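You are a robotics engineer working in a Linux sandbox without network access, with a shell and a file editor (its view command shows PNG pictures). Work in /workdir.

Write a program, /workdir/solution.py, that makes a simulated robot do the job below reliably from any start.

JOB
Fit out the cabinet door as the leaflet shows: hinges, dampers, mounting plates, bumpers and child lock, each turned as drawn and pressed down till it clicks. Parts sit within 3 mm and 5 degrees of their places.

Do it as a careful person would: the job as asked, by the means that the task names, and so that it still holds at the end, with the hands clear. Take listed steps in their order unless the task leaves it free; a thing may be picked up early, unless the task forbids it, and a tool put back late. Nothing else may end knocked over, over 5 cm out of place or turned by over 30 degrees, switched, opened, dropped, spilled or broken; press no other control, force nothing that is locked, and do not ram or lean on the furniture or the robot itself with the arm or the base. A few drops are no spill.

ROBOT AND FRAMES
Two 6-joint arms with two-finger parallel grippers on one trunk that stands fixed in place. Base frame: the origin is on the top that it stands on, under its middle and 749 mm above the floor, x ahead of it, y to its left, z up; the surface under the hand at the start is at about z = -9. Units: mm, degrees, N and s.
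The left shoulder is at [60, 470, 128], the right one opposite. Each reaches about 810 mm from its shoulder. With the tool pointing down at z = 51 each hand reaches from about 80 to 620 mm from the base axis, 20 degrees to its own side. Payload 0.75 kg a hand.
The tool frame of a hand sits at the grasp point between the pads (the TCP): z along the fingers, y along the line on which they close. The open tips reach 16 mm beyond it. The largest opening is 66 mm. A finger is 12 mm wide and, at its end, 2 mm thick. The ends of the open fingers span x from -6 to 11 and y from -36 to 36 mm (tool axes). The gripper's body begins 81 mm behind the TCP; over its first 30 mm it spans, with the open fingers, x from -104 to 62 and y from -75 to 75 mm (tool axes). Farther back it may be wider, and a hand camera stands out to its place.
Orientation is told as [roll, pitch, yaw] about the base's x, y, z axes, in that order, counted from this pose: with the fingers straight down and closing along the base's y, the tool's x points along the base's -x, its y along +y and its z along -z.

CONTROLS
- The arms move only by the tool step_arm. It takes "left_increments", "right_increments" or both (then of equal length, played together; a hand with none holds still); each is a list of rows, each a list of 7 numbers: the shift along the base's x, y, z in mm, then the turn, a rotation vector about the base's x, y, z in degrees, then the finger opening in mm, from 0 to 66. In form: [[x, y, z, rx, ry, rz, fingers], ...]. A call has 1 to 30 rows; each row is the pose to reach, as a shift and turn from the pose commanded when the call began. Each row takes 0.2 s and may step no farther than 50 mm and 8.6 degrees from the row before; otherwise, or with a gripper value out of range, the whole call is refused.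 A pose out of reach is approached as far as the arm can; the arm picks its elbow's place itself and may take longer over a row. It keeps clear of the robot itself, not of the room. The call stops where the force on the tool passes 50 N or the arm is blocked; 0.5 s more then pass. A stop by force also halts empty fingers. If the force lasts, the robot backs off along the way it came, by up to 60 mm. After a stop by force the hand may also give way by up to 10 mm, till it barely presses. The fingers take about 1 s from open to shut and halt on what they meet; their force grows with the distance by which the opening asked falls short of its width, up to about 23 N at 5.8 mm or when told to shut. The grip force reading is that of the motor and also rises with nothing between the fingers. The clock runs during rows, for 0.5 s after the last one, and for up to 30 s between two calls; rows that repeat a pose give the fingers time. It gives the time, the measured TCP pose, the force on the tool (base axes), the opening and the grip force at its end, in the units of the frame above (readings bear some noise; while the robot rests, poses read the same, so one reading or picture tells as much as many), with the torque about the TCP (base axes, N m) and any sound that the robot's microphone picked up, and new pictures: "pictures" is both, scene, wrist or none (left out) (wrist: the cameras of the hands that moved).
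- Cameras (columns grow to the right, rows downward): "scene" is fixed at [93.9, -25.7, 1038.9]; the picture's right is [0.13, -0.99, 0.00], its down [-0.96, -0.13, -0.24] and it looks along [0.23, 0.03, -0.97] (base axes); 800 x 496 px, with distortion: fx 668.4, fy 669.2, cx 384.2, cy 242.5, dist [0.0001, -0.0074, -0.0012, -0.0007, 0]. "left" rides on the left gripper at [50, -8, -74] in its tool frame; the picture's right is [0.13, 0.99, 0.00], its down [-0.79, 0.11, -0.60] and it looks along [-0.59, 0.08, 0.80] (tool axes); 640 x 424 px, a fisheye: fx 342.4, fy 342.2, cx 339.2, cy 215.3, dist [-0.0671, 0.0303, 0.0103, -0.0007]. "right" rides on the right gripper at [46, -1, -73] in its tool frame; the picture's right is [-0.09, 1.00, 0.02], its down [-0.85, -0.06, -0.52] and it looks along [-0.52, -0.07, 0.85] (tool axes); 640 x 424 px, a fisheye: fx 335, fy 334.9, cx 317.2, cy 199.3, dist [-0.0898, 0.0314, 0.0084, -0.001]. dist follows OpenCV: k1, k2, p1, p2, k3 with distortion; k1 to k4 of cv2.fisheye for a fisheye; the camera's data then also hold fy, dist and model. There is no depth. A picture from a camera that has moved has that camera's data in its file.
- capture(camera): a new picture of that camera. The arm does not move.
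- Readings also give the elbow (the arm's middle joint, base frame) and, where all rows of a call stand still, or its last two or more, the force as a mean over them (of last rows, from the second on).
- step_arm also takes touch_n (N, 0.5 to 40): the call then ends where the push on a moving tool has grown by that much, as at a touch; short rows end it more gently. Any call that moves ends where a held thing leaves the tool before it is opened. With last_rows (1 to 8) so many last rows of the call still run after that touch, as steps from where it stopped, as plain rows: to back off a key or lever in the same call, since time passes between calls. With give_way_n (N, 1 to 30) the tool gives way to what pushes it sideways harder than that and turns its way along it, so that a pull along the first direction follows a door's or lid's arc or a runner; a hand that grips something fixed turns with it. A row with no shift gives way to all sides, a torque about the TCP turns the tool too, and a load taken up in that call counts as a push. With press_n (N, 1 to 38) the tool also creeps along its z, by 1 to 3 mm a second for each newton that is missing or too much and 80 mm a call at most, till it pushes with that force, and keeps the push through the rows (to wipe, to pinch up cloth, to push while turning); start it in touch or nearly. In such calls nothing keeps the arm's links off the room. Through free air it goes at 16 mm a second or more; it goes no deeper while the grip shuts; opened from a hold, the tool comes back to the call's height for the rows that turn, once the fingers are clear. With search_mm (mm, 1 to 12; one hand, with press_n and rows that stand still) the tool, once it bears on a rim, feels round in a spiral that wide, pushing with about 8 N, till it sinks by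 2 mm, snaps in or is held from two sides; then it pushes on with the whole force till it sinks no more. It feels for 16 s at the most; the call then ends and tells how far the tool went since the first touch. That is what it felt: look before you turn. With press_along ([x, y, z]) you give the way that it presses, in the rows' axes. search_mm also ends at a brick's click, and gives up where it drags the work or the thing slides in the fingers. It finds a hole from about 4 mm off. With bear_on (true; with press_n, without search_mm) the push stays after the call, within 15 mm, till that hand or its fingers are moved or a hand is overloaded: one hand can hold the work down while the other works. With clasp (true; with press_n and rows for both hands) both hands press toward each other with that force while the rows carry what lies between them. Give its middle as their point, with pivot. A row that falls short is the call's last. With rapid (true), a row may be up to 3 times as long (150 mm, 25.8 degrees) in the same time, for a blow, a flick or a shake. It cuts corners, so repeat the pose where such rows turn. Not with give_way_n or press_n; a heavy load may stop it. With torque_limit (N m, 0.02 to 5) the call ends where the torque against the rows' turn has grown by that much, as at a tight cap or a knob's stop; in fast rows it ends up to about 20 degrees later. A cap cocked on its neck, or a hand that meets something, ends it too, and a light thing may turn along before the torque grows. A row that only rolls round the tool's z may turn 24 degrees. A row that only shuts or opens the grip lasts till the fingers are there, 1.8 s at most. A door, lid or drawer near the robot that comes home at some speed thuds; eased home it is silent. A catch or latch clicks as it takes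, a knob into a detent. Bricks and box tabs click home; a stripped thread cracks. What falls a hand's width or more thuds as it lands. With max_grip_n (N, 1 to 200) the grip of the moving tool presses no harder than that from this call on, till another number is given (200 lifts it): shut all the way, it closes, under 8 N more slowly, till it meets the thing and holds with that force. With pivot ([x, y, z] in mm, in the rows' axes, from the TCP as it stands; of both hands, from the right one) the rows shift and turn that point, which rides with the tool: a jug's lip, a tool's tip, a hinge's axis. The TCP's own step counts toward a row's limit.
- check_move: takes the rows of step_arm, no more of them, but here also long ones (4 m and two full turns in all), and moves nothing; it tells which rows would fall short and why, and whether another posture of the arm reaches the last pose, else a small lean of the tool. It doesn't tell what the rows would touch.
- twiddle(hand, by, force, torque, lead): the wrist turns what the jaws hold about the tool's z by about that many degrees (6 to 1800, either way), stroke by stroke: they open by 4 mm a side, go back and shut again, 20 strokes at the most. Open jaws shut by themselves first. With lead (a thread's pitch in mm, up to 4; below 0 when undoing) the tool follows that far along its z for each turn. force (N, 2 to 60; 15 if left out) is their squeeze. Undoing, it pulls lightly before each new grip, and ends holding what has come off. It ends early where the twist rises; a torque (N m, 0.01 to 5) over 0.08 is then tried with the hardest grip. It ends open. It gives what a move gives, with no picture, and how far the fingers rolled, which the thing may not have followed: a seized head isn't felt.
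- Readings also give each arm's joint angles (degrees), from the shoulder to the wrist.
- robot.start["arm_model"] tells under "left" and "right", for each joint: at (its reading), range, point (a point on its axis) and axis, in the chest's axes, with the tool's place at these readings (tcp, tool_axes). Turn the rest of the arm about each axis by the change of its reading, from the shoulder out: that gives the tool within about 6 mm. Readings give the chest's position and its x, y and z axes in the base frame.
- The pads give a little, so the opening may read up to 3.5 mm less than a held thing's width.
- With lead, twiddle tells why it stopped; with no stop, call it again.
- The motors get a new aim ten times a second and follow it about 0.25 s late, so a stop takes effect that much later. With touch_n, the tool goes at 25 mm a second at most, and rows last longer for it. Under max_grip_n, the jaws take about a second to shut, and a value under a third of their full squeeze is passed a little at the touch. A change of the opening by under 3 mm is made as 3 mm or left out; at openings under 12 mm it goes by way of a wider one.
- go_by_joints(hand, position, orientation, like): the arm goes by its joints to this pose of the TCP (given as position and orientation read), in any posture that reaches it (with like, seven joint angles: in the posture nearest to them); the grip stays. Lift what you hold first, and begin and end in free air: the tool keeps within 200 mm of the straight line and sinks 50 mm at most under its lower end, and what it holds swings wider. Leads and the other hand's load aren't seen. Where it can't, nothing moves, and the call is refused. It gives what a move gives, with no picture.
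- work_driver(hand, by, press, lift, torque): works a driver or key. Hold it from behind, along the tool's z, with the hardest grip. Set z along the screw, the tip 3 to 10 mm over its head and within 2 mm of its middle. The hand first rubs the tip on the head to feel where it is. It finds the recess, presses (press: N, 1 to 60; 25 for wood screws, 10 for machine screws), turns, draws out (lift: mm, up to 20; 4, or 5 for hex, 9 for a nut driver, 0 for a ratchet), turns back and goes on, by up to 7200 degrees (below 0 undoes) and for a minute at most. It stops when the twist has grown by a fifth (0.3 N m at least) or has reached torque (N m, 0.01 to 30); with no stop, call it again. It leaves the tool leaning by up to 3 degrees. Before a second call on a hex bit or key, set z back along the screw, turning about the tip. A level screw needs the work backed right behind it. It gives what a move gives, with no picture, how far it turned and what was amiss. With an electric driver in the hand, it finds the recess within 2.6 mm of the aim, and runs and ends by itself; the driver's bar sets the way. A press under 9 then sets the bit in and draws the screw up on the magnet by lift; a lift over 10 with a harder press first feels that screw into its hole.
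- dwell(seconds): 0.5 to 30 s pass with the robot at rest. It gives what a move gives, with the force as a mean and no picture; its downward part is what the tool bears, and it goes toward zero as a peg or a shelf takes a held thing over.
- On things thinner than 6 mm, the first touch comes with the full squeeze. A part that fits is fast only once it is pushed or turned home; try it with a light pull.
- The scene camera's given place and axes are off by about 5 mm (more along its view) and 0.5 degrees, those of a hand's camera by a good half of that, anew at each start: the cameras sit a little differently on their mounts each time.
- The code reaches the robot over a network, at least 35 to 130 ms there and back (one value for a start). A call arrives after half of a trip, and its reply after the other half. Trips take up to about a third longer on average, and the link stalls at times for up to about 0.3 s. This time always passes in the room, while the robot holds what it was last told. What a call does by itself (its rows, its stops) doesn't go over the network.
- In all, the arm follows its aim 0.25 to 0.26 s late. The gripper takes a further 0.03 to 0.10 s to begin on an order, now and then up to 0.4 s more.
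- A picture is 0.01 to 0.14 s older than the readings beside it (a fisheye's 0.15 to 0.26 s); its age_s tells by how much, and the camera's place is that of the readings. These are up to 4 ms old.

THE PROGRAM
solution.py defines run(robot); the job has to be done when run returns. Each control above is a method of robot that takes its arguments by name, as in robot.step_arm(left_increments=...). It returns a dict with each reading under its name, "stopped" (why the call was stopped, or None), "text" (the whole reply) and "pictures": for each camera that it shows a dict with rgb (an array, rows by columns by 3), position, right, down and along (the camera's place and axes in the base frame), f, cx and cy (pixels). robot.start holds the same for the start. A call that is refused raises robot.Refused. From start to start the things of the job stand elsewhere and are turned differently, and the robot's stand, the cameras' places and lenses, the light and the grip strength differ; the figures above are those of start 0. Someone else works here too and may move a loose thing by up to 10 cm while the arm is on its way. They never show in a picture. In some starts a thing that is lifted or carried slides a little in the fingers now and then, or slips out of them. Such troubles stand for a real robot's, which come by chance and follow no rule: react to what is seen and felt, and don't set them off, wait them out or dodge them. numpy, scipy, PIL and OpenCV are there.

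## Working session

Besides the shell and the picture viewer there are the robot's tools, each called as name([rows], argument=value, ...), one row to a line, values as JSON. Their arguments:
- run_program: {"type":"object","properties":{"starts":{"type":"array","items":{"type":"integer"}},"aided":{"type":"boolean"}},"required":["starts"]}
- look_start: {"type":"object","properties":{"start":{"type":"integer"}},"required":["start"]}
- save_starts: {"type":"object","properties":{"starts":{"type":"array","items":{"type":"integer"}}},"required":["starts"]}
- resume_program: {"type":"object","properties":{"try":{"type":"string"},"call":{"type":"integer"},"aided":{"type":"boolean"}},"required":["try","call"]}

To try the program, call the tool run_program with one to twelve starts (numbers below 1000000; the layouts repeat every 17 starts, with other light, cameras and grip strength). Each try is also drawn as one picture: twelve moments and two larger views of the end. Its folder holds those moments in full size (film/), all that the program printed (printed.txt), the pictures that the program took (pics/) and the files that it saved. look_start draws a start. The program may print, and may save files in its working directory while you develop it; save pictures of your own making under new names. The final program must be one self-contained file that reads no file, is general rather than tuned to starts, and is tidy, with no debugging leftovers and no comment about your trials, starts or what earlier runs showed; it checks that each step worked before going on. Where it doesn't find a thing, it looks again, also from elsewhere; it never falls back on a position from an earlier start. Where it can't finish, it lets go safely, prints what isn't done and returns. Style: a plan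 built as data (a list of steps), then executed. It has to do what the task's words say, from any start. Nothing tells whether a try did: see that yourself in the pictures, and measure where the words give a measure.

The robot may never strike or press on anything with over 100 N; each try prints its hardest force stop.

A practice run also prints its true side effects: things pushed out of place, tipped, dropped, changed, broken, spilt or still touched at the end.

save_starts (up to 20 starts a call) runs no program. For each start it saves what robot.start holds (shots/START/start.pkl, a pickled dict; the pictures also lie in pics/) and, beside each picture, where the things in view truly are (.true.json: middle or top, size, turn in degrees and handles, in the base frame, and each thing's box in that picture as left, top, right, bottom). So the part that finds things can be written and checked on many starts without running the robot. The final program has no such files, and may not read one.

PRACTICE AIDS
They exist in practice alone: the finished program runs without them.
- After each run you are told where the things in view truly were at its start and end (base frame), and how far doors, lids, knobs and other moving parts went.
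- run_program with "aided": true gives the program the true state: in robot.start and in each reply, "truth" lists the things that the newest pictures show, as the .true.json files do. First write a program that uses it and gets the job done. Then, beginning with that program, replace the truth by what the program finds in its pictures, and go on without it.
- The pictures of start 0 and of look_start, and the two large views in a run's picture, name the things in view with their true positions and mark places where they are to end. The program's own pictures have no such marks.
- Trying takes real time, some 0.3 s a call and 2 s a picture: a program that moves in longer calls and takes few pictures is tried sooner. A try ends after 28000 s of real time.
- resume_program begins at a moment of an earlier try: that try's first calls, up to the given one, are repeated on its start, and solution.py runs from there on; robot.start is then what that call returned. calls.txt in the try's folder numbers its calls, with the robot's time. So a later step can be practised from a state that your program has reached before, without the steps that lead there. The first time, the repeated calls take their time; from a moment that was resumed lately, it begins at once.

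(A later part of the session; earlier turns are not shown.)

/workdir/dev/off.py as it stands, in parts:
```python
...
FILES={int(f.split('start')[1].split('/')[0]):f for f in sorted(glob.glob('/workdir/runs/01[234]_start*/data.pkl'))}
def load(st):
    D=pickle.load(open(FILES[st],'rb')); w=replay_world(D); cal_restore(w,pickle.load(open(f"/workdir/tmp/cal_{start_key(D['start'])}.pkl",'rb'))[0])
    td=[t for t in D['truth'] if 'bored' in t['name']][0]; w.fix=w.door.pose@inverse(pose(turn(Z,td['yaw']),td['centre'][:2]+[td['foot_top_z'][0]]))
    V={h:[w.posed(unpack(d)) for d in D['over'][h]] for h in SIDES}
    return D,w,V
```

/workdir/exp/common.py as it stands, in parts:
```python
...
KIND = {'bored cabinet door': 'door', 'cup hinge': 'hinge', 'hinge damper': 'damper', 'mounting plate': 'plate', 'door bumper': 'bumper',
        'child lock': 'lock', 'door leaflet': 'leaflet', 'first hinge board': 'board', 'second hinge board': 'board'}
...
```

```bash
cd /workdir && cat exp/common.py exp/collect.py exp/phys2.py; cat dev/lib.py dev/off.py dev/tab.py dev/t4.py
```

```text
import pickle, time
np.set_printoptions(precision=2, suppress=True, linewidth=170)
KIND = {'bored cabinet door': 'door', 'cup hinge': 'hinge', 'hinge damper': 'damper', 'mounting plate': 'plate', 'door bumper': 'bumper',
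        'child lock': 'lock', 'door leaflet': 'leaflet', 'first hinge board': 'board', 'second hinge board': 'board'}
class Spy:
    """wraps robot: gathers truth"""
    def __init__(s, robot):
        s.r = robot; s.start = robot.start; s.Refused = robot.Refused; s.truth = []; s.note(robot.start); s.n = 0
    def note(s, r):
        for t in r.get('truth', []):
            s.truth = [u for u in s.truth if u['name'] != t['name'] or np.linalg.norm(np.subtract(u['centre'], t['centre'])) > 30] + [t]
        s.last = r
    def __getattr__(s, k):
        def f(**kw):
            r = getattr(s.r, k)(**kw); s.note(r); s.n += 1; return r
        return f
def pack(v):
    return dict(png=cv2.imencode('.png', v.rgb)[1], f=v.focal[0], fy=v.focal[1], cx=v.middle[0], cy=v.middle[1], dist=v.distortion[3::-1], side=v.side, joints=v.joints, gap=v.gap)
def unpack(d):
    return View({**d, 'rgb': cv2.imdecode(d['png'], 1)}, d['side'], d['joints'], d['gap'])
def truth_thing(t):
    k = KIND.get(t['name'], t['name']); sz = np.array(t['size']) / 2
    if k == 'leaflet':
        S = Solid([(x, y, z) for x in (-sz[0], sz[0]) for y, z in ((-sz[1] - 5, -sz[2]), (sz[1], -sz[2]), (sz[1], sz[2]), (sz[1] - 10, sz[2]))], 'white')
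    else:
        if t['tilt'] > 5: sz = np.array([sz.max(), sz.max(), (t['foot_top_z'][1] - t['foot_top_z'][0]) / 2])
        S = box(*[(-a, a) for a in sz], 'white')
    return Thing(k, Shape([S], spacing=50), pose(turn(Z, t['yaw']), t['centre']))
def start_key(start): return '%d_%d' % (start['left_position'][0] * 10, start['right_position'][2] * 10)
def cal_state(w):
    c = w.calibration
    return dict(v={k: getattr(c, k) for k in ('blocks', 'values', 'expected', 'spreads', 'mounts')}, s=[vars(x) for x in c.sightings], slabs={n: t.kind for n, t in w.slabs.items()})
def cal_restore(w, S):
    c = w.calibration; vars(c).update(copy.deepcopy(S['v'])); c.sightings = [Sighting(**x) for x in S['s']]
    w.slabs = {n: Thing(k, None, None) for n, k in S['slabs'].items()}; w.refresh()
def run(robot):
    robot = Spy(robot); w = World(robot); D = dict(cal={}, over={}, close=[])
    for a in w.arms: a.anchor()
    for a in w.arms[::-1]: w.park(a)
    base = list(w.fixtures)
    for a in w.arms:
        D['cal'][a.side] = [pack(v) for v in calibrate(w, a)]
        w.fixtures = base + [truth_thing(t) for t in robot.truth if 'leaflet' in t['name']]
        V = overflight(w, a); D['over'][a.side] = [pack(v) for v in V]
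        for v in V: resight(w, w.posed(v))
        w.fixtures = base + [truth_thing(t) for t in robot.truth if 'bored' not in t['name']]
        for t in list(robot.truth):
            k = KIND.get(t['name'])
            if k in ('door', 'board', 'leaflet', None) or (t['centre'][1] > 40) != (a.side == 'left'): continue
            vs = []
            for yaw in (-120, -40, 40, 120):
                for dist, lean in itertools.product(range(165 if k in ('bumper', 'damper') else 195, 260, 10), (0, 10, -10)):
                    T = viewpoint(w, a, np.array(t['centre']), dist, yaw, lean, 0, 27); q = a.solve(T)
                    if a.linkage.margin(q) > 1 and w.clearance(placed(w.cloud(a), T)) >= 25:
                        try: w.travel(a, q); vs.append(pack(w.look(a)))
                        except Trouble as e: print(e)
                        break
            D['close'].append((t, vs))
        w.park(a)
    c = w.calibration; E = np.array([c._error(x) @ x.information @ c._error(x) for x in c.sightings])
    print(len(E), np.percentile(E, [50, 90, 100]), c['scale'], c['table'], c[w.name_of(w.door)], [len(v) for t, v in D['close']])
    D['truth'] = robot.truth; D['start'] = {**robot.start, 'pictures': {k: {**p, 'rgb': None} for k, p in robot.start['pictures'].items()}}
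    pickle.dump(D, open('data.pkl', 'wb'))
def run(robot):
    robot = Spy(robot); w = World(robot)
    for a in w.arms: a.anchor()
    w.park(w.arms[0]); a = w.arms[1]; shots = []; calibrate(w, a); truth = list(robot.truth); s = w.scale
    td = [t for t in truth if 'bored' in t['name']][0]; fix = w.door.pose @ inverse(pose(turn(Z, td['yaw']), td['centre'][:2] + [td['foot_top_z'][0]]))
    def look(tag):
        v = w.look(a); shots.append((tag, pack(v))); return v
    def say(tag, G=None):
        snd = [l for l in a.reply['text'].split('\n') if not l.startswith(('t:', 'left', 'right', 'chest'))]
        print('  ', tag, '' if G is None else a.tool[:3, 3] - G[:3, 3], 'F', a.force, 'gap', a.gap, a.reply['right_grasp_force'], *snd)
    cup = min(CUP_BORES, key=lambda c: apply(w.door.pose, (*c, 0))[1]); bum = min(BUMPER_BORES, key=lambda c: apply(w.door.pose, (*c, 0))[1])
    H = np.array([*cup, 21.])
    JOBS = [('hinge', H, (0, 11, 48), 11, 40, (3, 2, 1.2, 0)), ('damper', H + (0, -10.9, 2), (0, 0, 8), 7.4, 40, (2, 1.2, .7, 0)), ('plate', H + (0, 20.6, 21.7), (0, -.5, 45), 44.3, 26, (2.5, 1.5, 0)),
            ('bumper', (*bum, 21), (0, 0, 3), 8, 30, (2, 1.2, .7, 0)), ('lock', (0, -85, 21), (0, 0, 6), 10, 62, (2, 1.2, .7, 0))]
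    for kind, seat, tip, depth, opening, offs in JOBS:
      try:
        ts = [t for t in truth if KIND[t['name']] == kind and t['centre'][1] < 0 and t['tilt'] < 5]
        if not ts: continue
        t = ts[0]; sh = w.shapes[kind]; c = apply(fix, t['centre']); vs = []
        for yaw in (-60, 60, 0):
            w.travel(a, w.aloft(a, a.raised(a.solve(viewpoint(w, a, c, 190, yaw, 5, 0, 27)), 0), 115)); vs.append(look(kind + ' find'))
        f = max([fit_shape(sh, pose(fix[:3, :3] @ turn(Z, t['yaw'] + k), c) @ pose(None, -sh.centre), vs, stiffness(5, (1, 1, 10))) for k in (0, 180)], key=lambda f: f.support)
        goal = w.door.pose @ pose(None, np.array(seat) * s)
        if kind == 'bumper': f.pose[:3, :3] = goal[:3, :3]
        grips = [pose(turn(Z, k) @ TOOL_DOWN, np.array(tip) * s) @ pose(None, (-3.4, 0, -15.85)) for k in (0, 180)]
        g = max(grips, key=lambda g: min(a.linkage.margin(a.solve(f.pose @ g)), a.linkage.margin(a.solve(goal @ g))))
        G = f.pose @ g; print(kind, 'score %.2f' % f.score, apply(f.pose, sh.centre) - c, a.solve(G), a.solve(goal @ g))
        def lower(G, hs):
            for h in hs: a.follow([a.solve(shifted(G, h * Z))], 10, learn=True)
        def push(G, F, point):
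            q = a.solve(G); ways = np.sign(a.solve(shifted(G, -Z)) - q) * (abs(a.solve(shifted(G, -Z)) - q) > .02); ways = np.where(ways == 0, a.ways, ways)
            a.send(a.between(a.linkage.joints(a.aim), q + a.lead(q, ways) + a.strain(q, -F * Z, point), 3))
        a.opening = opening; w.travel(a, a.raised(a.solve(G), 50)); lower(G, (30, 22, 15, 9, 4, 0)); say('at', G)
        a.grip(0); say('shut', G); look(kind + ' shut')
        a.slide(shifted(G, 40 * Z), 5)
        a.load = Thing(kind, sh, inverse(g))
        def inhand(tag):
            v = look(kind + ' ' + tag); h = fit_shape(sh, v.tool @ a.load.pose, [v], stiffness(2, (8, 2, 2))); new = inverse(v.tool) @ h.pose
            print('   inhand', tag, '%.2f' % h.score, offset_of(new, a.load.pose), 'to seat', offset_of(h.pose, goal)); a.load.pose = new; return v
        inhand('lifted')
        w.travel(a, a.raised(a.solve(goal @ inverse(a.load.pose)), depth + 25)); lower(goal @ inverse(a.load.pose), (depth + 18, depth + 12))
        v = inhand('hover'); v.screens.append((sh, v.tool @ a.load.pose, 1.))
        d = fit_shape(w.door.shape, w.door.pose, [v], stiffness((3, 3, 1), (.1, .1, .3)), (8, 5, 3, 2)); g2 = d.pose @ pose(None, np.array(seat) * s); print('   door %.2f' % d.score, offset_of(g2, goal)); goal = g2
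        P0 = goal @ inverse(a.load.pose); P = goal @ pose(None, (1.4, 1., 0)) @ inverse(a.load.pose); pt = a.load.pose[:3, 3]
        lower(P, depth + np.array([10, 7, 4.5, 2.5, 1])); say('over', P0); t0 = a.reply['t']
        a.reply = robot.step_arm(right_increments=[[0, 0, 0, 0, 0, 0, 0]] * 5, press_n=8, search_mm=3); say('search %.1f' % (a.reply['t'] - t0), P0)
        a.aim = read_tool(a.reply, 'right'); inhand('searched'); a.load = None; a.grip(opening); say('opened', P0)
        a.follow([a.raised(a.joints, h) for h in (20, 45, 70)], 10); a.anchor(); a.grip(66)
        def final():
            vs = []
            for yaw in (-60, 60):
                w.travel(a, w.aloft(a, a.raised(a.solve(viewpoint(w, a, apply(goal, sh.centre), 170, yaw, 15, 0, 27)), 0), 115)); vs.append(look(kind + ' done'))
            h = fit_shape(sh, goal, vs, stiffness(3, 3)); print('   final %.2f' % h.score, offset_of(h.pose, goal)); return h.pose
        now = final(); top = {'hinge': (0, 9, 64.6), 'damper': (0, 1, 19.2), 'plate': (0, 0, 52), 'bumper': (0, 0, 9), 'lock': (0, 0, 40)}[kind]
        if apart(now, goal)[0] > 4: continue
        a.grip(0); P = max([goal @ pose(turn(Z, k) @ TOOL_DOWN, np.array(top) * s) @ pose(None, (-3.4, 0, -15.85)) for k in (90, -90)], key=lambda P: a.linkage.margin(a.solve(P)))
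        w.travel(a, a.raised(a.solve(P), 30)); lower(P, (20, 14, 9, 5, 3)); pt = (3.4, 0, 15.85)
        for F in (0, 3, 6, 9, 12, 15, 18, 21, 24, 27, 30, 33, 20, 6):
            push(P, F, pt); say('press %d' % F, P)
        a.slide(shifted(P, 30 * Z)); a.grip(66); final()
      except Trouble as e:
        print('TROUBLE', e); a.load = None; a.grip(opening); a.follow([a.raised(a.joints, 60)]); a.anchor(); a.grip(66)
    w.park(a); pickle.dump(shots, open('shots.pkl', 'wb'))
import glob, pickle, json, time, sys
for _f in sorted(glob.glob('/workdir/src/*.py')):
    exec(compile(open(_f).read(), _f, 'exec'))
from vw import sheet
np.set_printoptions(precision=2, suppress=True, linewidth=170)
def snap(run, i): return pickle.load(open(f'/workdir/runs/{run}/snap{i:03d}.pkl', 'rb'))
def campose(c): 
    return pose(Rotation.from_matrix(np.array([c['right'], c['down'], c['along']]).T).as_matrix(), c['position'])
def ortho(v, T, x, y, res=2):
    U, V = np.meshgrid(np.arange(x[0], x[1], 1 / res), np.arange(y[1], y[0], -1 / res))
    uv = v.project(apply(T, np.stack([U, V, 0 * U], -1))).astype(np.float32)
    return cv2.remap(v.rgb, uv, None, cv2.INTER_CUBIC)
def overlay(v, items, n=400, around=None, half=None, gamma=.7):
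    P = []
    for sh, T in items:
        idx, pts, c = sh.outline(apply(inverse(T), v.eye)); W = apply(T, pts); P.append(v.project(W[v.sees(W)]))
    if around is None:
        A = v.project(apply(items[0][1], items[0][0].corners))
        around = (A.min(0) + A.max(0)) / 2; half = half or (A.max(0) - A.min(0)).max() * .62
    k = n / (2 * half); M = np.array([[k, 0, n / 2 - k * around[0]], [0, k, n / 2 - k * around[1]]])
    im = cv2.warpAffine(v.rgb, M, (n, n), flags=cv2.INTER_CUBIC); im = (255 * (im / 255.) ** gamma).astype(np.uint8)
    for p, col in zip(P, [(0, 255, 0), (0, 200, 255), (255, 255, 0), (255, 0, 255)] * 9):
        for q in p @ M[:, :2].T + M[:, 2]: cv2.circle(im, tuple(int(a) for a in (q * 16).round()), 8, col, -1, cv2.LINE_AA, 4)
    return im
def full(v, items, n=640): return overlay(v, items, n, (320, 212), 320)[int(n * 108 / 640):int(n * 532 / 640)]
def toolpose(st, h): return pose(Rotation.from_euler('xyz', st[h + '_orientation'], degrees=True).as_matrix() @ np.diag([-1., 1, -1]), st[h + '_position'])
def grid(im, x, y, res, step=10):
    for a in range(int(np.ceil(x[0] / step)) * step, x[1], step): cv2.line(im, (int((a - x[0]) * res), 0), (int((a - x[0]) * res), 9999), (0, 255, 0) if a == 0 else (90, 140, 90), 1)
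    for a in range(int(np.ceil(y[0] / step)) * step, y[1], step): cv2.line(im, (0, int((y[1] - a) * res)), (9999, int((y[1] - a) * res)), (0, 255, 0) if a == 0 else (90, 140, 90), 1)
    return im
from lib import *
exec(open('/workdir/exp/common.py').read())
np.set_printoptions(precision=2, suppress=True, linewidth=170)
class Fake: pass
def replay_world(D):
    r=Fake(); r.start=D['start']; w=World(r); w.travel=lambda *a,**k:None
    return w
def replay_cal(D):
    w=replay_world(D); V={}
    for a in w.arms:
        it=iter(D['cal'][a.side]); w.look=lambda arm:w.posed(unpack(next(it)))
        V[a.side]=calibrate(w,a)
    return w,V
def report(w,D):
    c=w.calibration; E=np.array([c._error(x)@x.information@c._error(x) for x in c.sightings]); t=[t for t in D['truth'] if 'bored' in t['name']][0]
    print(E.round().astype(int),'scale %.4f/%.4f'%(c['scale'][0],sum(t['size'][:2])/530),'table',c['table'],t['foot_top_z'][0],c[w.name_of(w.door)]-(t['centre'][:2]+[t['yaw']]))
FILES={int(f.split('start')[1].split('/')[0]):f for f in sorted(glob.glob('/workdir/runs/01[234]_start*/data.pkl'))}
def load(st):
    D=pickle.load(open(FILES[st],'rb')); w=replay_world(D); cal_restore(w,pickle.load(open(f"/workdir/tmp/cal_{start_key(D['start'])}.pkl",'rb'))[0])
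    td=[t for t in D['truth'] if 'bored' in t['name']][0]; w.fix=w.door.pose@inverse(pose(turn(Z,td['yaw']),td['centre'][:2]+[td['foot_top_z'][0]]))
    V={h:[w.posed(unpack(d)) for d in D['over'][h]] for h in SIDES}
    return D,w,V
from lib import *
import os
AB={'bored cabinet door':'DOOR','cup hinge':'H','hinge damper':'D','mounting plate':'P','door bumper':'B','child lock':'L','door leaflet':'LEAF','first hinge board':'b1','second hinge board':'b2'}
def truth_of(st):
    T={}
    for f in glob.glob(f'/workdir/shots/{st}/pics/*.true.json'):
        for t in json.load(open(f))['things']: T[(t['name'],tuple(t['centre']))]=t
    return sorted(T.values(),key=lambda t:list(AB).index(t['name']) if t['name'] in AB else 99)
if __name__=='__main__':
  for st in range(17):
    s=pickle.load(open(f'../shots/{st}/start.pkl','rb'))
    print(st,'L',np.round(s['left_position']).astype(int),'R',np.round(s['right_position']).astype(int),' '.join('%s(%d,%d,%d;%d/%d)'%(AB.get(t['name'],t['name']),*t['centre'],t['yaw'],t['tilt']) for t in truth_of(st) if 'board' not in t['name']))
from off import *
ims=[]
for st in map(int,sys.argv[1:]):
    D,w,V=load(st); U,W=np.meshgrid(np.arange(560,-540,-1.4),np.arange(620,60,-1.4)); P=np.stack([W,U,0*U+w.table+16],-1); best=np.zeros(U.shape); im=np.zeros(P.shape,np.uint8)
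    for v in V['left']+V['right']:
        d=v.eye-P; q=unit(d)[...,2]; m=q>np.maximum(best,.6); m[m]=v.sees(P[m]); im[m]=v.colours(v.project(P))[m]; best[m]=q[m]
    ims.append(im)
sheet(ims,2,gamma=.8)
```

```bash
cd /workdir && cat exp/phys.py; df -h /workdir | tail -1; ls runs; du -sh runs; ls shots | head -30
```

```text
def run(robot):
    robot = Spy(robot); w = World(robot)
    S, truth = pickle.load(open(f"/workdir/tmp/cal_{start_key(robot.start)}.pkl", 'rb')); cal_restore(w, S); s = w.scale
    for a in w.arms: a.anchor()
    w.park(w.arms[0]); a = w.arms[1]; shots = []
    td = [t for t in truth if 'bored' in t['name']][0]; fix = w.door.pose @ inverse(pose(turn(Z, td['yaw']), td['centre'][:2] + [td['foot_top_z'][0]]))
    def look(tag):
        v = w.look(a); shots.append((tag, pack(v))); return v
    def say(tag, G=None):
        snd = [l for l in a.reply['text'].split('\n') if 'sound' in l or 'click' in l]
        print('  ', tag, '' if G is None else a.tool[:3, 3] - G[:3, 3], 'F', a.force, 'gap', a.gap, a.reply['right_grasp_force'], *snd)
    cup = min(CUP_BORES, key=lambda c: apply(w.door.pose, (*c, 0))[1]); bum = min(BUMPER_BORES, key=lambda c: apply(w.door.pose, (*c, 0))[1])
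    H = np.array([*cup, 21.])
    JOBS = [('hinge', H, (0, 11, 48), 11, 40, (3, 2, 1.2, 0)), ('damper', H + (0, -10.9, 2), (0, 0, 8), 7.4, 40, (2, 1.2, .7, 0)), ('plate', H + (0, 20.6, 21.7), (0, -.5, 45), 44.3, 26, (2.5, 1.5, 0)),
            ('bumper', (*bum, 21), (0, 0, 3), 8, 30, (2, 1.2, .7, 0)), ('lock', (0, -85, 21), (0, 0, 6), 10, 62, (2, 1.2, .7, 0))]
    for kind, seat, tip, depth, opening, offs in JOBS:
      try:
        ts = [t for t in truth if KIND[t['name']] == kind and t['centre'][1] < 0 and t['tilt'] < 5]
        if not ts: continue
        t = ts[0]; sh = w.shapes[kind]; c = apply(fix, t['centre']); vs = []
        for yaw in (-60, 60, 0):
            w.travel(a, w.aloft(a, a.raised(a.solve(viewpoint(w, a, c, 190, yaw, 5, 0, 27)), 0), 115)); vs.append(look(kind + ' find'))
        f = max([fit_shape(sh, pose(fix[:3, :3] @ turn(Z, t['yaw'] + k), c) @ pose(None, -sh.centre), vs, stiffness(5, (1, 1, 10))) for k in (0, 180)], key=lambda f: f.support)
        goal = w.door.pose @ pose(None, np.array(seat) * s)
        if kind == 'bumper': f.pose[:3, :3] = goal[:3, :3]
        grips = [pose(turn(Z, k) @ TOOL_DOWN, np.array(tip) * s) @ pose(None, (-3.4, 0, -15.85)) for k in (0, 180)]
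        g = max(grips, key=lambda g: min(a.linkage.margin(a.solve(f.pose @ g)), a.linkage.margin(a.solve(goal @ g))))
        G = f.pose @ g; print(kind, 'score %.2f' % f.score, apply(f.pose, sh.centre) - c, a.solve(G), a.solve(goal @ g))
        def lower(G, hs):
            for h in hs: a.follow([a.solve(shifted(G, h * Z))], 10, learn=True)
        def push(G, F, point):
            q = a.solve(G); ways = np.sign(a.solve(shifted(G, -Z)) - q) * (abs(a.solve(shifted(G, -Z)) - q) > .02); ways = np.where(ways == 0, a.ways, ways)
            a.send(a.between(a.linkage.joints(a.aim), q + a.lead(q, ways) + a.strain(q, -F * Z, point), 3))
        a.opening = opening; w.travel(a, a.raised(a.solve(G), 50)); lower(G, (30, 22, 15, 9, 4, 0)); say('at', G)
        a.grip(0); say('shut', G); look(kind + ' shut')
        for h in (4, 8, 14, 40): a.slide(shifted(G, h * Z)); say('lift %d' % h, G)
        a.load = Thing(kind, sh, inverse(g))
        def inhand(tag):
            v = look(kind + ' ' + tag); h = fit_shape(sh, v.tool @ a.load.pose, [v], stiffness(2, (8, 2, 2))); new = inverse(v.tool) @ h.pose
            print('   inhand', tag, '%.2f' % h.score, offset_of(new, a.load.pose), 'to seat', offset_of(h.pose, goal)); a.load.pose = new; return v
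        inhand('lifted')
        w.travel(a, a.raised(a.solve(goal @ inverse(a.load.pose)), depth + 25)); lower(goal @ inverse(a.load.pose), (depth + 18, depth + 12))
        v = inhand('hover'); v.screens.append((sh, v.tool @ a.load.pose, 1.))
        d = fit_shape(w.door.shape, w.door.pose, [v], stiffness((3, 3, 1), (.1, .1, .3)), (8, 5, 3, 2)); g2 = d.pose @ pose(None, np.array(seat) * s); print('   door %.2f' % d.score, offset_of(g2, goal)); goal = g2
        for off in offs:
            P = goal @ pose(None, off * X) @ inverse(a.load.pose); pt = a.load.pose[:3, 3]
            lower(P, depth + np.array([10, 7, 4.5, 2.5, 1])); say('off %.1f over' % off, P)
            push(shifted(P, (depth - 1) * Z), 1, pt); say('   touch', P)
            push(shifted(P, (depth - 3) * Z), 5, pt); say('   5N', P)
            if off: a.slide(shifted(P, (depth + 14) * Z)); inhand('again')
        for F in (0, 2, 4, 6, 9, 12, 16, 20, 25, 30):
            z = a.tool[2, 3] - P[2, 3]
            push(shifted(P, max(z - (15 if kind == 'plate' and F < 5 else 2), -3) * Z), F, pt); say('push %d' % F, P)
            if 'click' in a.reply['text']: break
        inhand('pushed'); push(a.tool, 0, pt); a.load = None; a.grip(opening); a.follow([a.raised(a.joints, 20), a.raised(a.joints, 45)], 10); a.grip(66)
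        v = look(kind + ' done'); h = fit_shape(sh, goal, [v], stiffness(3, 3)); print('   final %.2f' % h.score, offset_of(h.pose, goal))
      except Trouble as e:
        print('TROUBLE', e); a.load = None; a.grip(opening); a.follow([a.raised(a.joints, 60)]); a.anchor(); a.grip(66)
    w.park(a); pickle.dump(shots, open('shots.pkl', 'wb'))
/dev/vda        252G  3.3G   78G   4% /
002_start1
004_start0
005_start14
005_start2
006_start11
006_start4
006_start9
007_start11
008_start11
008_start9
009_start11
010_start11
011_start11
011_start9
012_start7
013_start102
013_start103
013_start104
013_start105
013_start106
013_start107
013_start108
013_start110
014_start111
014_start112
014_start113
014_start114
014_start115
014_start116
014_start117
014_start118
015_start104
015_start7
016_start104
016_start120
1.6G	runs
0
1
10
11
12
13
14
15
16
17
18
19
2
20
21
24
3
31
34
35
4
5
6
7
8
9
```

View /workdir/start0/pics/000_scene.png

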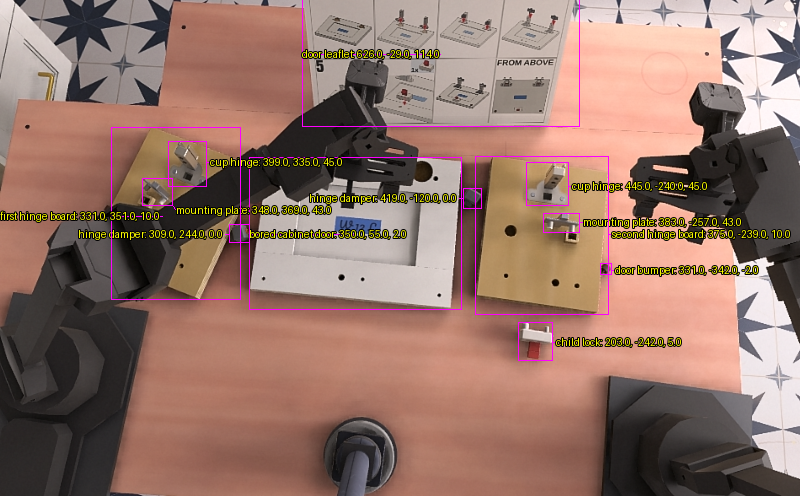

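```bash
cd /workdir/dev && cat > t5.py <<'E'
from off import *
AB={'door':'DOOR','hinge':'H','damper':'D','plate':'P','bumper':'B','lock':'L','leaflet':'LEAF','board':'b'}
for st in sorted(FILES,key=lambda s:s%17):
    D=pickle.load(open(FILES[st],'rb'))
    T=sorted(D['truth'],key=lambda t:list(AB).index(KIND.get(t['name'],'board')))
    print(st%17,st,' '.join('%s(%d,%d,%d;%d/%d)'%(AB.get(KIND.get(t['name']),t['name']),*t['centre'],t['yaw'],t['tilt']) for t in T))
print(T[0],T[1],T[3])
E
python3 t5.py; cat vw.py
```

```text
0 102 DOOR(350,55,2;-88/0) H(399,335,45;-104/1) H(445,-240,45;-90/1) D(321,233,0;165/73) D(422,-130,0;-96/73) P(348,369,43;58/0) P(383,-257,43;88/0) B(317,461,-2;54/92) B(331,-342,-2;-40/92) L(195,-253,5;-85/90) LEAF(626,-29,114;-82/0) b(331,351,10;-104/0) b(375,-239,10;-90/0)
1 103 DOOR(333,44,3;173/0) DOOR(325,94,3;172/0) H(366,329,42;-98/1) H(374,-216,42;-103/1) D(421,306,3;-108/90) D(318,-155,21;-130/0) P(321,375,41;80/0) P(304,-220,41;84/0) B(276,445,1;79/180) B(419,-103,0;141/92) L(170,-232,6;60/90) LEAF(605,39,123;-93/0) b(303,338,10;-98/0) b(313,-202,10;-103/0)
2 104 DOOR(273,-39,1;86/0) H(378,245,43;-102/1) H(356,-301,43;-91/1) D(254,146,1;90/90) D(414,-267,1;89/90) P(315,315,41;-107/0) P(300,-338,41;91/0) B(227,225,15;117/0) B(213,-247,15;149/0) L(211,-338,30;-91/0) LEAF(557,-181,115;-96/0) b(288,-299,9;-91/0) b(312,259,9;-102/0)
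3 105 DOOR(313,44,4;-3/0) H(387,293,46;-103/1) H(357,-220,46;-82/1) D(248,192,7;-41/180) D(243,-352,7;-16/180) P(348,340,44;51/0) P(307,-258,44;108/0) B(236,276,18;-75/0) B(216,-136,1;-166/92) L(184,-383,7;156/90) LEAF(599,5,122;-94/0) b(322,308,12;-103/0) b(290,-228,12;-84/0)
4 106 DOOR(320,14,4;-88/0) H(336,267,44;-90/1) H(379,-280,44;-90/1) D(369,417,2;176/73) D(372,-175,4;161/90) P(283,317,42;93/0) P(299,-339,42;73/0) B(198,220,17;-66/0) B(241,-232,17;-24/0) L(333,-403,6;24/90) LEAF(602,-21,117;-90/0) b(314,-280,11;-90/0) b(272,268,11;-90/0)
5 107 DOOR(379,40,3;-90/0) H(466,365,47;-82/1) H(432,-236,47;-94/1) D(420,214,4;91/90) D(361,-138,32;35/0) P(400,388,46;78/0) P(369,-273,46;82/0) B(523,431,0;81/92) B(489,-308,0;132/92) L(221,-353,6;-21/90) LEAF(627,-59,115;-93/0) b(395,355,12;-82/0) b(360,-234,12;-92/0)
6 108 DOOR(350,85,4;-82/0) H(406,355,45;-85/1) H(453,-193,45;-87/1) D(192,257,7;-137/180) D(249,-320,7;-93/180) P(319,408,44;72/0) P(396,-226,44;96/0) B(410,-90,0;82/92) B(362,453,0;69/92) L(499,-277,32;-123/0) LEAF(634,9,118;-85/0) b(338,350,11;-85/0) b(386,-198,11;-85/0)
7 7 DOOR(345,53,2;-85/0) H(248,417,15;-32/85) H(449,-217,45;-83/1) D(395,178,22;88/73) D(366,-174,22;174/0) P(306,354,44;-85/0) P(383,-245,44;106/0) B(440,272,-2;-165/92) B(439,-114,-1;-71/180) L(304,-279,32;-83/0) LEAF(616,60,115;-86/0) b(307,312,10;-85/0) b(378,-226,10;-83/0)
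8 110 DOOR(377,76,4;-179/0) H(396,374,48;-89/1) H(417,-231,48;-96/1) D(463,350,5;-2/90) D(322,-423,5;124/90) P(349,409,46;72/0) P(360,-244,46;69/0) B(361,221,1;74/92) B(346,-172,16;-170/58) L(288,-336,7;-126/90) LEAF(644,11,117;-90/0) b(325,373,12;-89/0) b(347,-224,12;-96/0)
9 111 DOOR(334,38,2;-83/0) H(387,347,43;-75/1) H(420,-217,43;-76/1) D(218,421,2;66/90) D(463,-140,2;-7/90) P(312,387,41;100/0) P(358,-289,41;91/0) B(225,234,-2;-110/92) B(232,-242,-2;115/92) L(237,-325,4;89/90) LEAF(629,-6,123;-85/0) b(322,330,9;-75/0) b(355,-233,9;-76/0)
10 112 DOOR(194,27,9;-98/0) H(350,311,48;-94/1) H(315,-230,48;-92/1) D(400,224,9;-22/90) D(188,-331,9;171/90) P(296,335,47;74/0) P(245,-288,47;104/0) B(244,412,6;-14/92) B(371,-283,6;24/92) L(179,-264,36;-92/0) LEAF(539,-19,127;-95/0) b(286,314,16;-93/0) b(252,-228,16;-92/0)
11 113 DOOR(292,25,2;-92/0) H(379,305,44;-97/1) H(349,-267,44;-107/1) D(309,445,2;18/90) D(161,-212,2;-109/90) P(326,337,42;93/0) P(279,-258,42;85/0) B(229,272,16;110/0) B(229,-338,-2;-55/92) L(198,-264,31;-107/0) LEAF(563,-7,115;-100/0) b(311,313,10;-97/0) b(283,-247,10;-107/0)
12 114 DOOR(403,64,5;-82/0) H(361,346,46;-88/1) H(434,-216,46;-83/1) D(288,293,24;111/0) D(506,-203,5;121/90) P(277,369,45;94/0) P(375,-270,45;91/0) B(430,346,1;71/92) B(332,-126,1;41/92) L(295,-269,34;-85/0) LEAF(640,24,121;-84/0) b(293,344,12;-88/0) b(367,-222,12;-85/0)
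13 115 DOOR(399,99,9;-80/0) H(406,367,52;-91/1) H(479,-162,52;-77/1) D(311,256,9;107/90) D(445,-293,9;91/90) P(349,392,50;81/0) P(425,-199,50;103/0) B(209,351,5;-1/92) B(309,-298,5;-54/92) L(266,-185,12;103/90) LEAF(638,135,123;-85/0) b(337,368,17;-91/0) b(411,-175,17;-79/0)
14 116 DOOR(292,43,9;-10/0) H(447,277,22;-145/84) H(405,-349,10;140/108) D(400,290,28;0/0) D(250,-127,12;-155/180) P(300,331,49;155/0) P(309,-275,49;92/0) B(243,360,6;-170/92) B(158,-274,6;-160/92) L(134,-315,12;-105/90) LEAF(583,-48,129;-90/0) b(355,314,17;-21/0) b(281,-240,17;-83/0)
15 117 DOOR(341,24,3;-85/0) H(375,290,46;-87/1) H(473,-173,16;-137/85) D(403,403,3;-107/90) D(264,-363,3;-125/90) P(296,351,45;80/0) P(346,-300,45;108/0) B(445,216,-1;-148/92) B(406,-222,13;-11/92) L(272,-286,33;-85/0) LEAF(616,30,120;-85/0) b(303,286,11;-87/0) b(349,-237,11;-85/0)
16 118 DOOR(328,83,10;-180/0) H(369,341,51;-79/1) H(428,-113,20;30/90) D(286,436,10;-160/90) D(363,-321,10;-17/90) P(315,379,49;97/0) P(309,-241,49;114/0) B(301,228,7;-93/92) B(296,-320,8;-155/180) L(220,-268,38;-82/0) LEAF(582,-51,123;-92/0) b(304,332,18;-82/0) b(288,-219,18;-82/0)
{'name': 'bored cabinet door', 'centre': [328.0, 83.0, 10.0], 'size': [297.0, 228.0, 21.0], 'yaw': -180.0, 'tilt': 0, 'foot_top_z': [0.0, 21.0]} {'name': 'cup hinge', 'centre': [369.0, 341.0, 51.0], 'size': [61.0, 41.0, 76.0], 'yaw': -79.0, 'tilt': 1, 'foot_top_z': [12.0, 89.0]} {'name': 'hinge damper', 'centre': [286.0, 436.0, 10.0], 'size': [24.0, 21.0, 27.0], 'yaw': -160.0, 'tilt': 90, 'foot_top_z': [0.0, 21.0]}
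import numpy as np, cv2, pickle
def proj(c, P):
    A = np.array([c['right'], c['down'], c['along']]); X = (np.asarray(P, float) - c['position']) @ A.T
    r = np.hypot(X[..., 0], X[..., 1]); th = np.arctan2(r, X[..., 2]); k = c['dist']; t2 = th * th
    s = th * (1 + t2 * (k[0] + t2 * (k[1] + t2 * (k[2] + t2 * k[3])))) / np.maximum(r, 1e-9)
    return np.stack([c['cx'] + c['f'] * s * X[..., 0], c['cy'] + c['fy'] * s * X[..., 1]], -1)
def crop(c, target, half, n=300):
    d = np.array(target, float) - c['position']; D = np.linalg.norm(d); d /= D
    r = np.cross(d, [0, 0, 1.]); r /= np.linalg.norm(r); dn = np.cross(d, r)
    g = np.linspace(-half, half, n); U, V = np.meshgrid(g, g)
    uv = proj(c, np.array(target) + U[..., None] * r + V[..., None] * dn).astype(np.float32)
    return cv2.remap(c['rgb'], uv[..., 0], uv[..., 1], cv2.INTER_CUBIC)
def load(run, i):
    d = pickle.load(open(f'/workdir/runs/{run}/snap{i:03d}.pkl', 'rb')); return list(d['pictures'].values())[0]
def sheet(ims, cols, path='/workdir/tmp/m.png', labels=None, gamma=1):
    ims = [np.ascontiguousarray(i) for i in ims]
    if gamma != 1: ims = [(255 * (i / 255.) ** gamma).astype(np.uint8) for i in ims]
    if labels is not None:
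        for i, l in zip(ims, labels): cv2.putText(i, str(l), (3, 14), 0, .5, (0, 255, 0), 1)
    ims = ims + [np.zeros_like(ims[0])] * (-len(ims) % cols)
    cv2.imwrite(path, np.vstack([np.hstack(ims[i:i + cols]) for i in range(0, len(ims), cols)])[..., ::-1])
```

```bash
cd /workdir/dev && python3 t4.py 102 104 116 7
```

```text
(no output)
```

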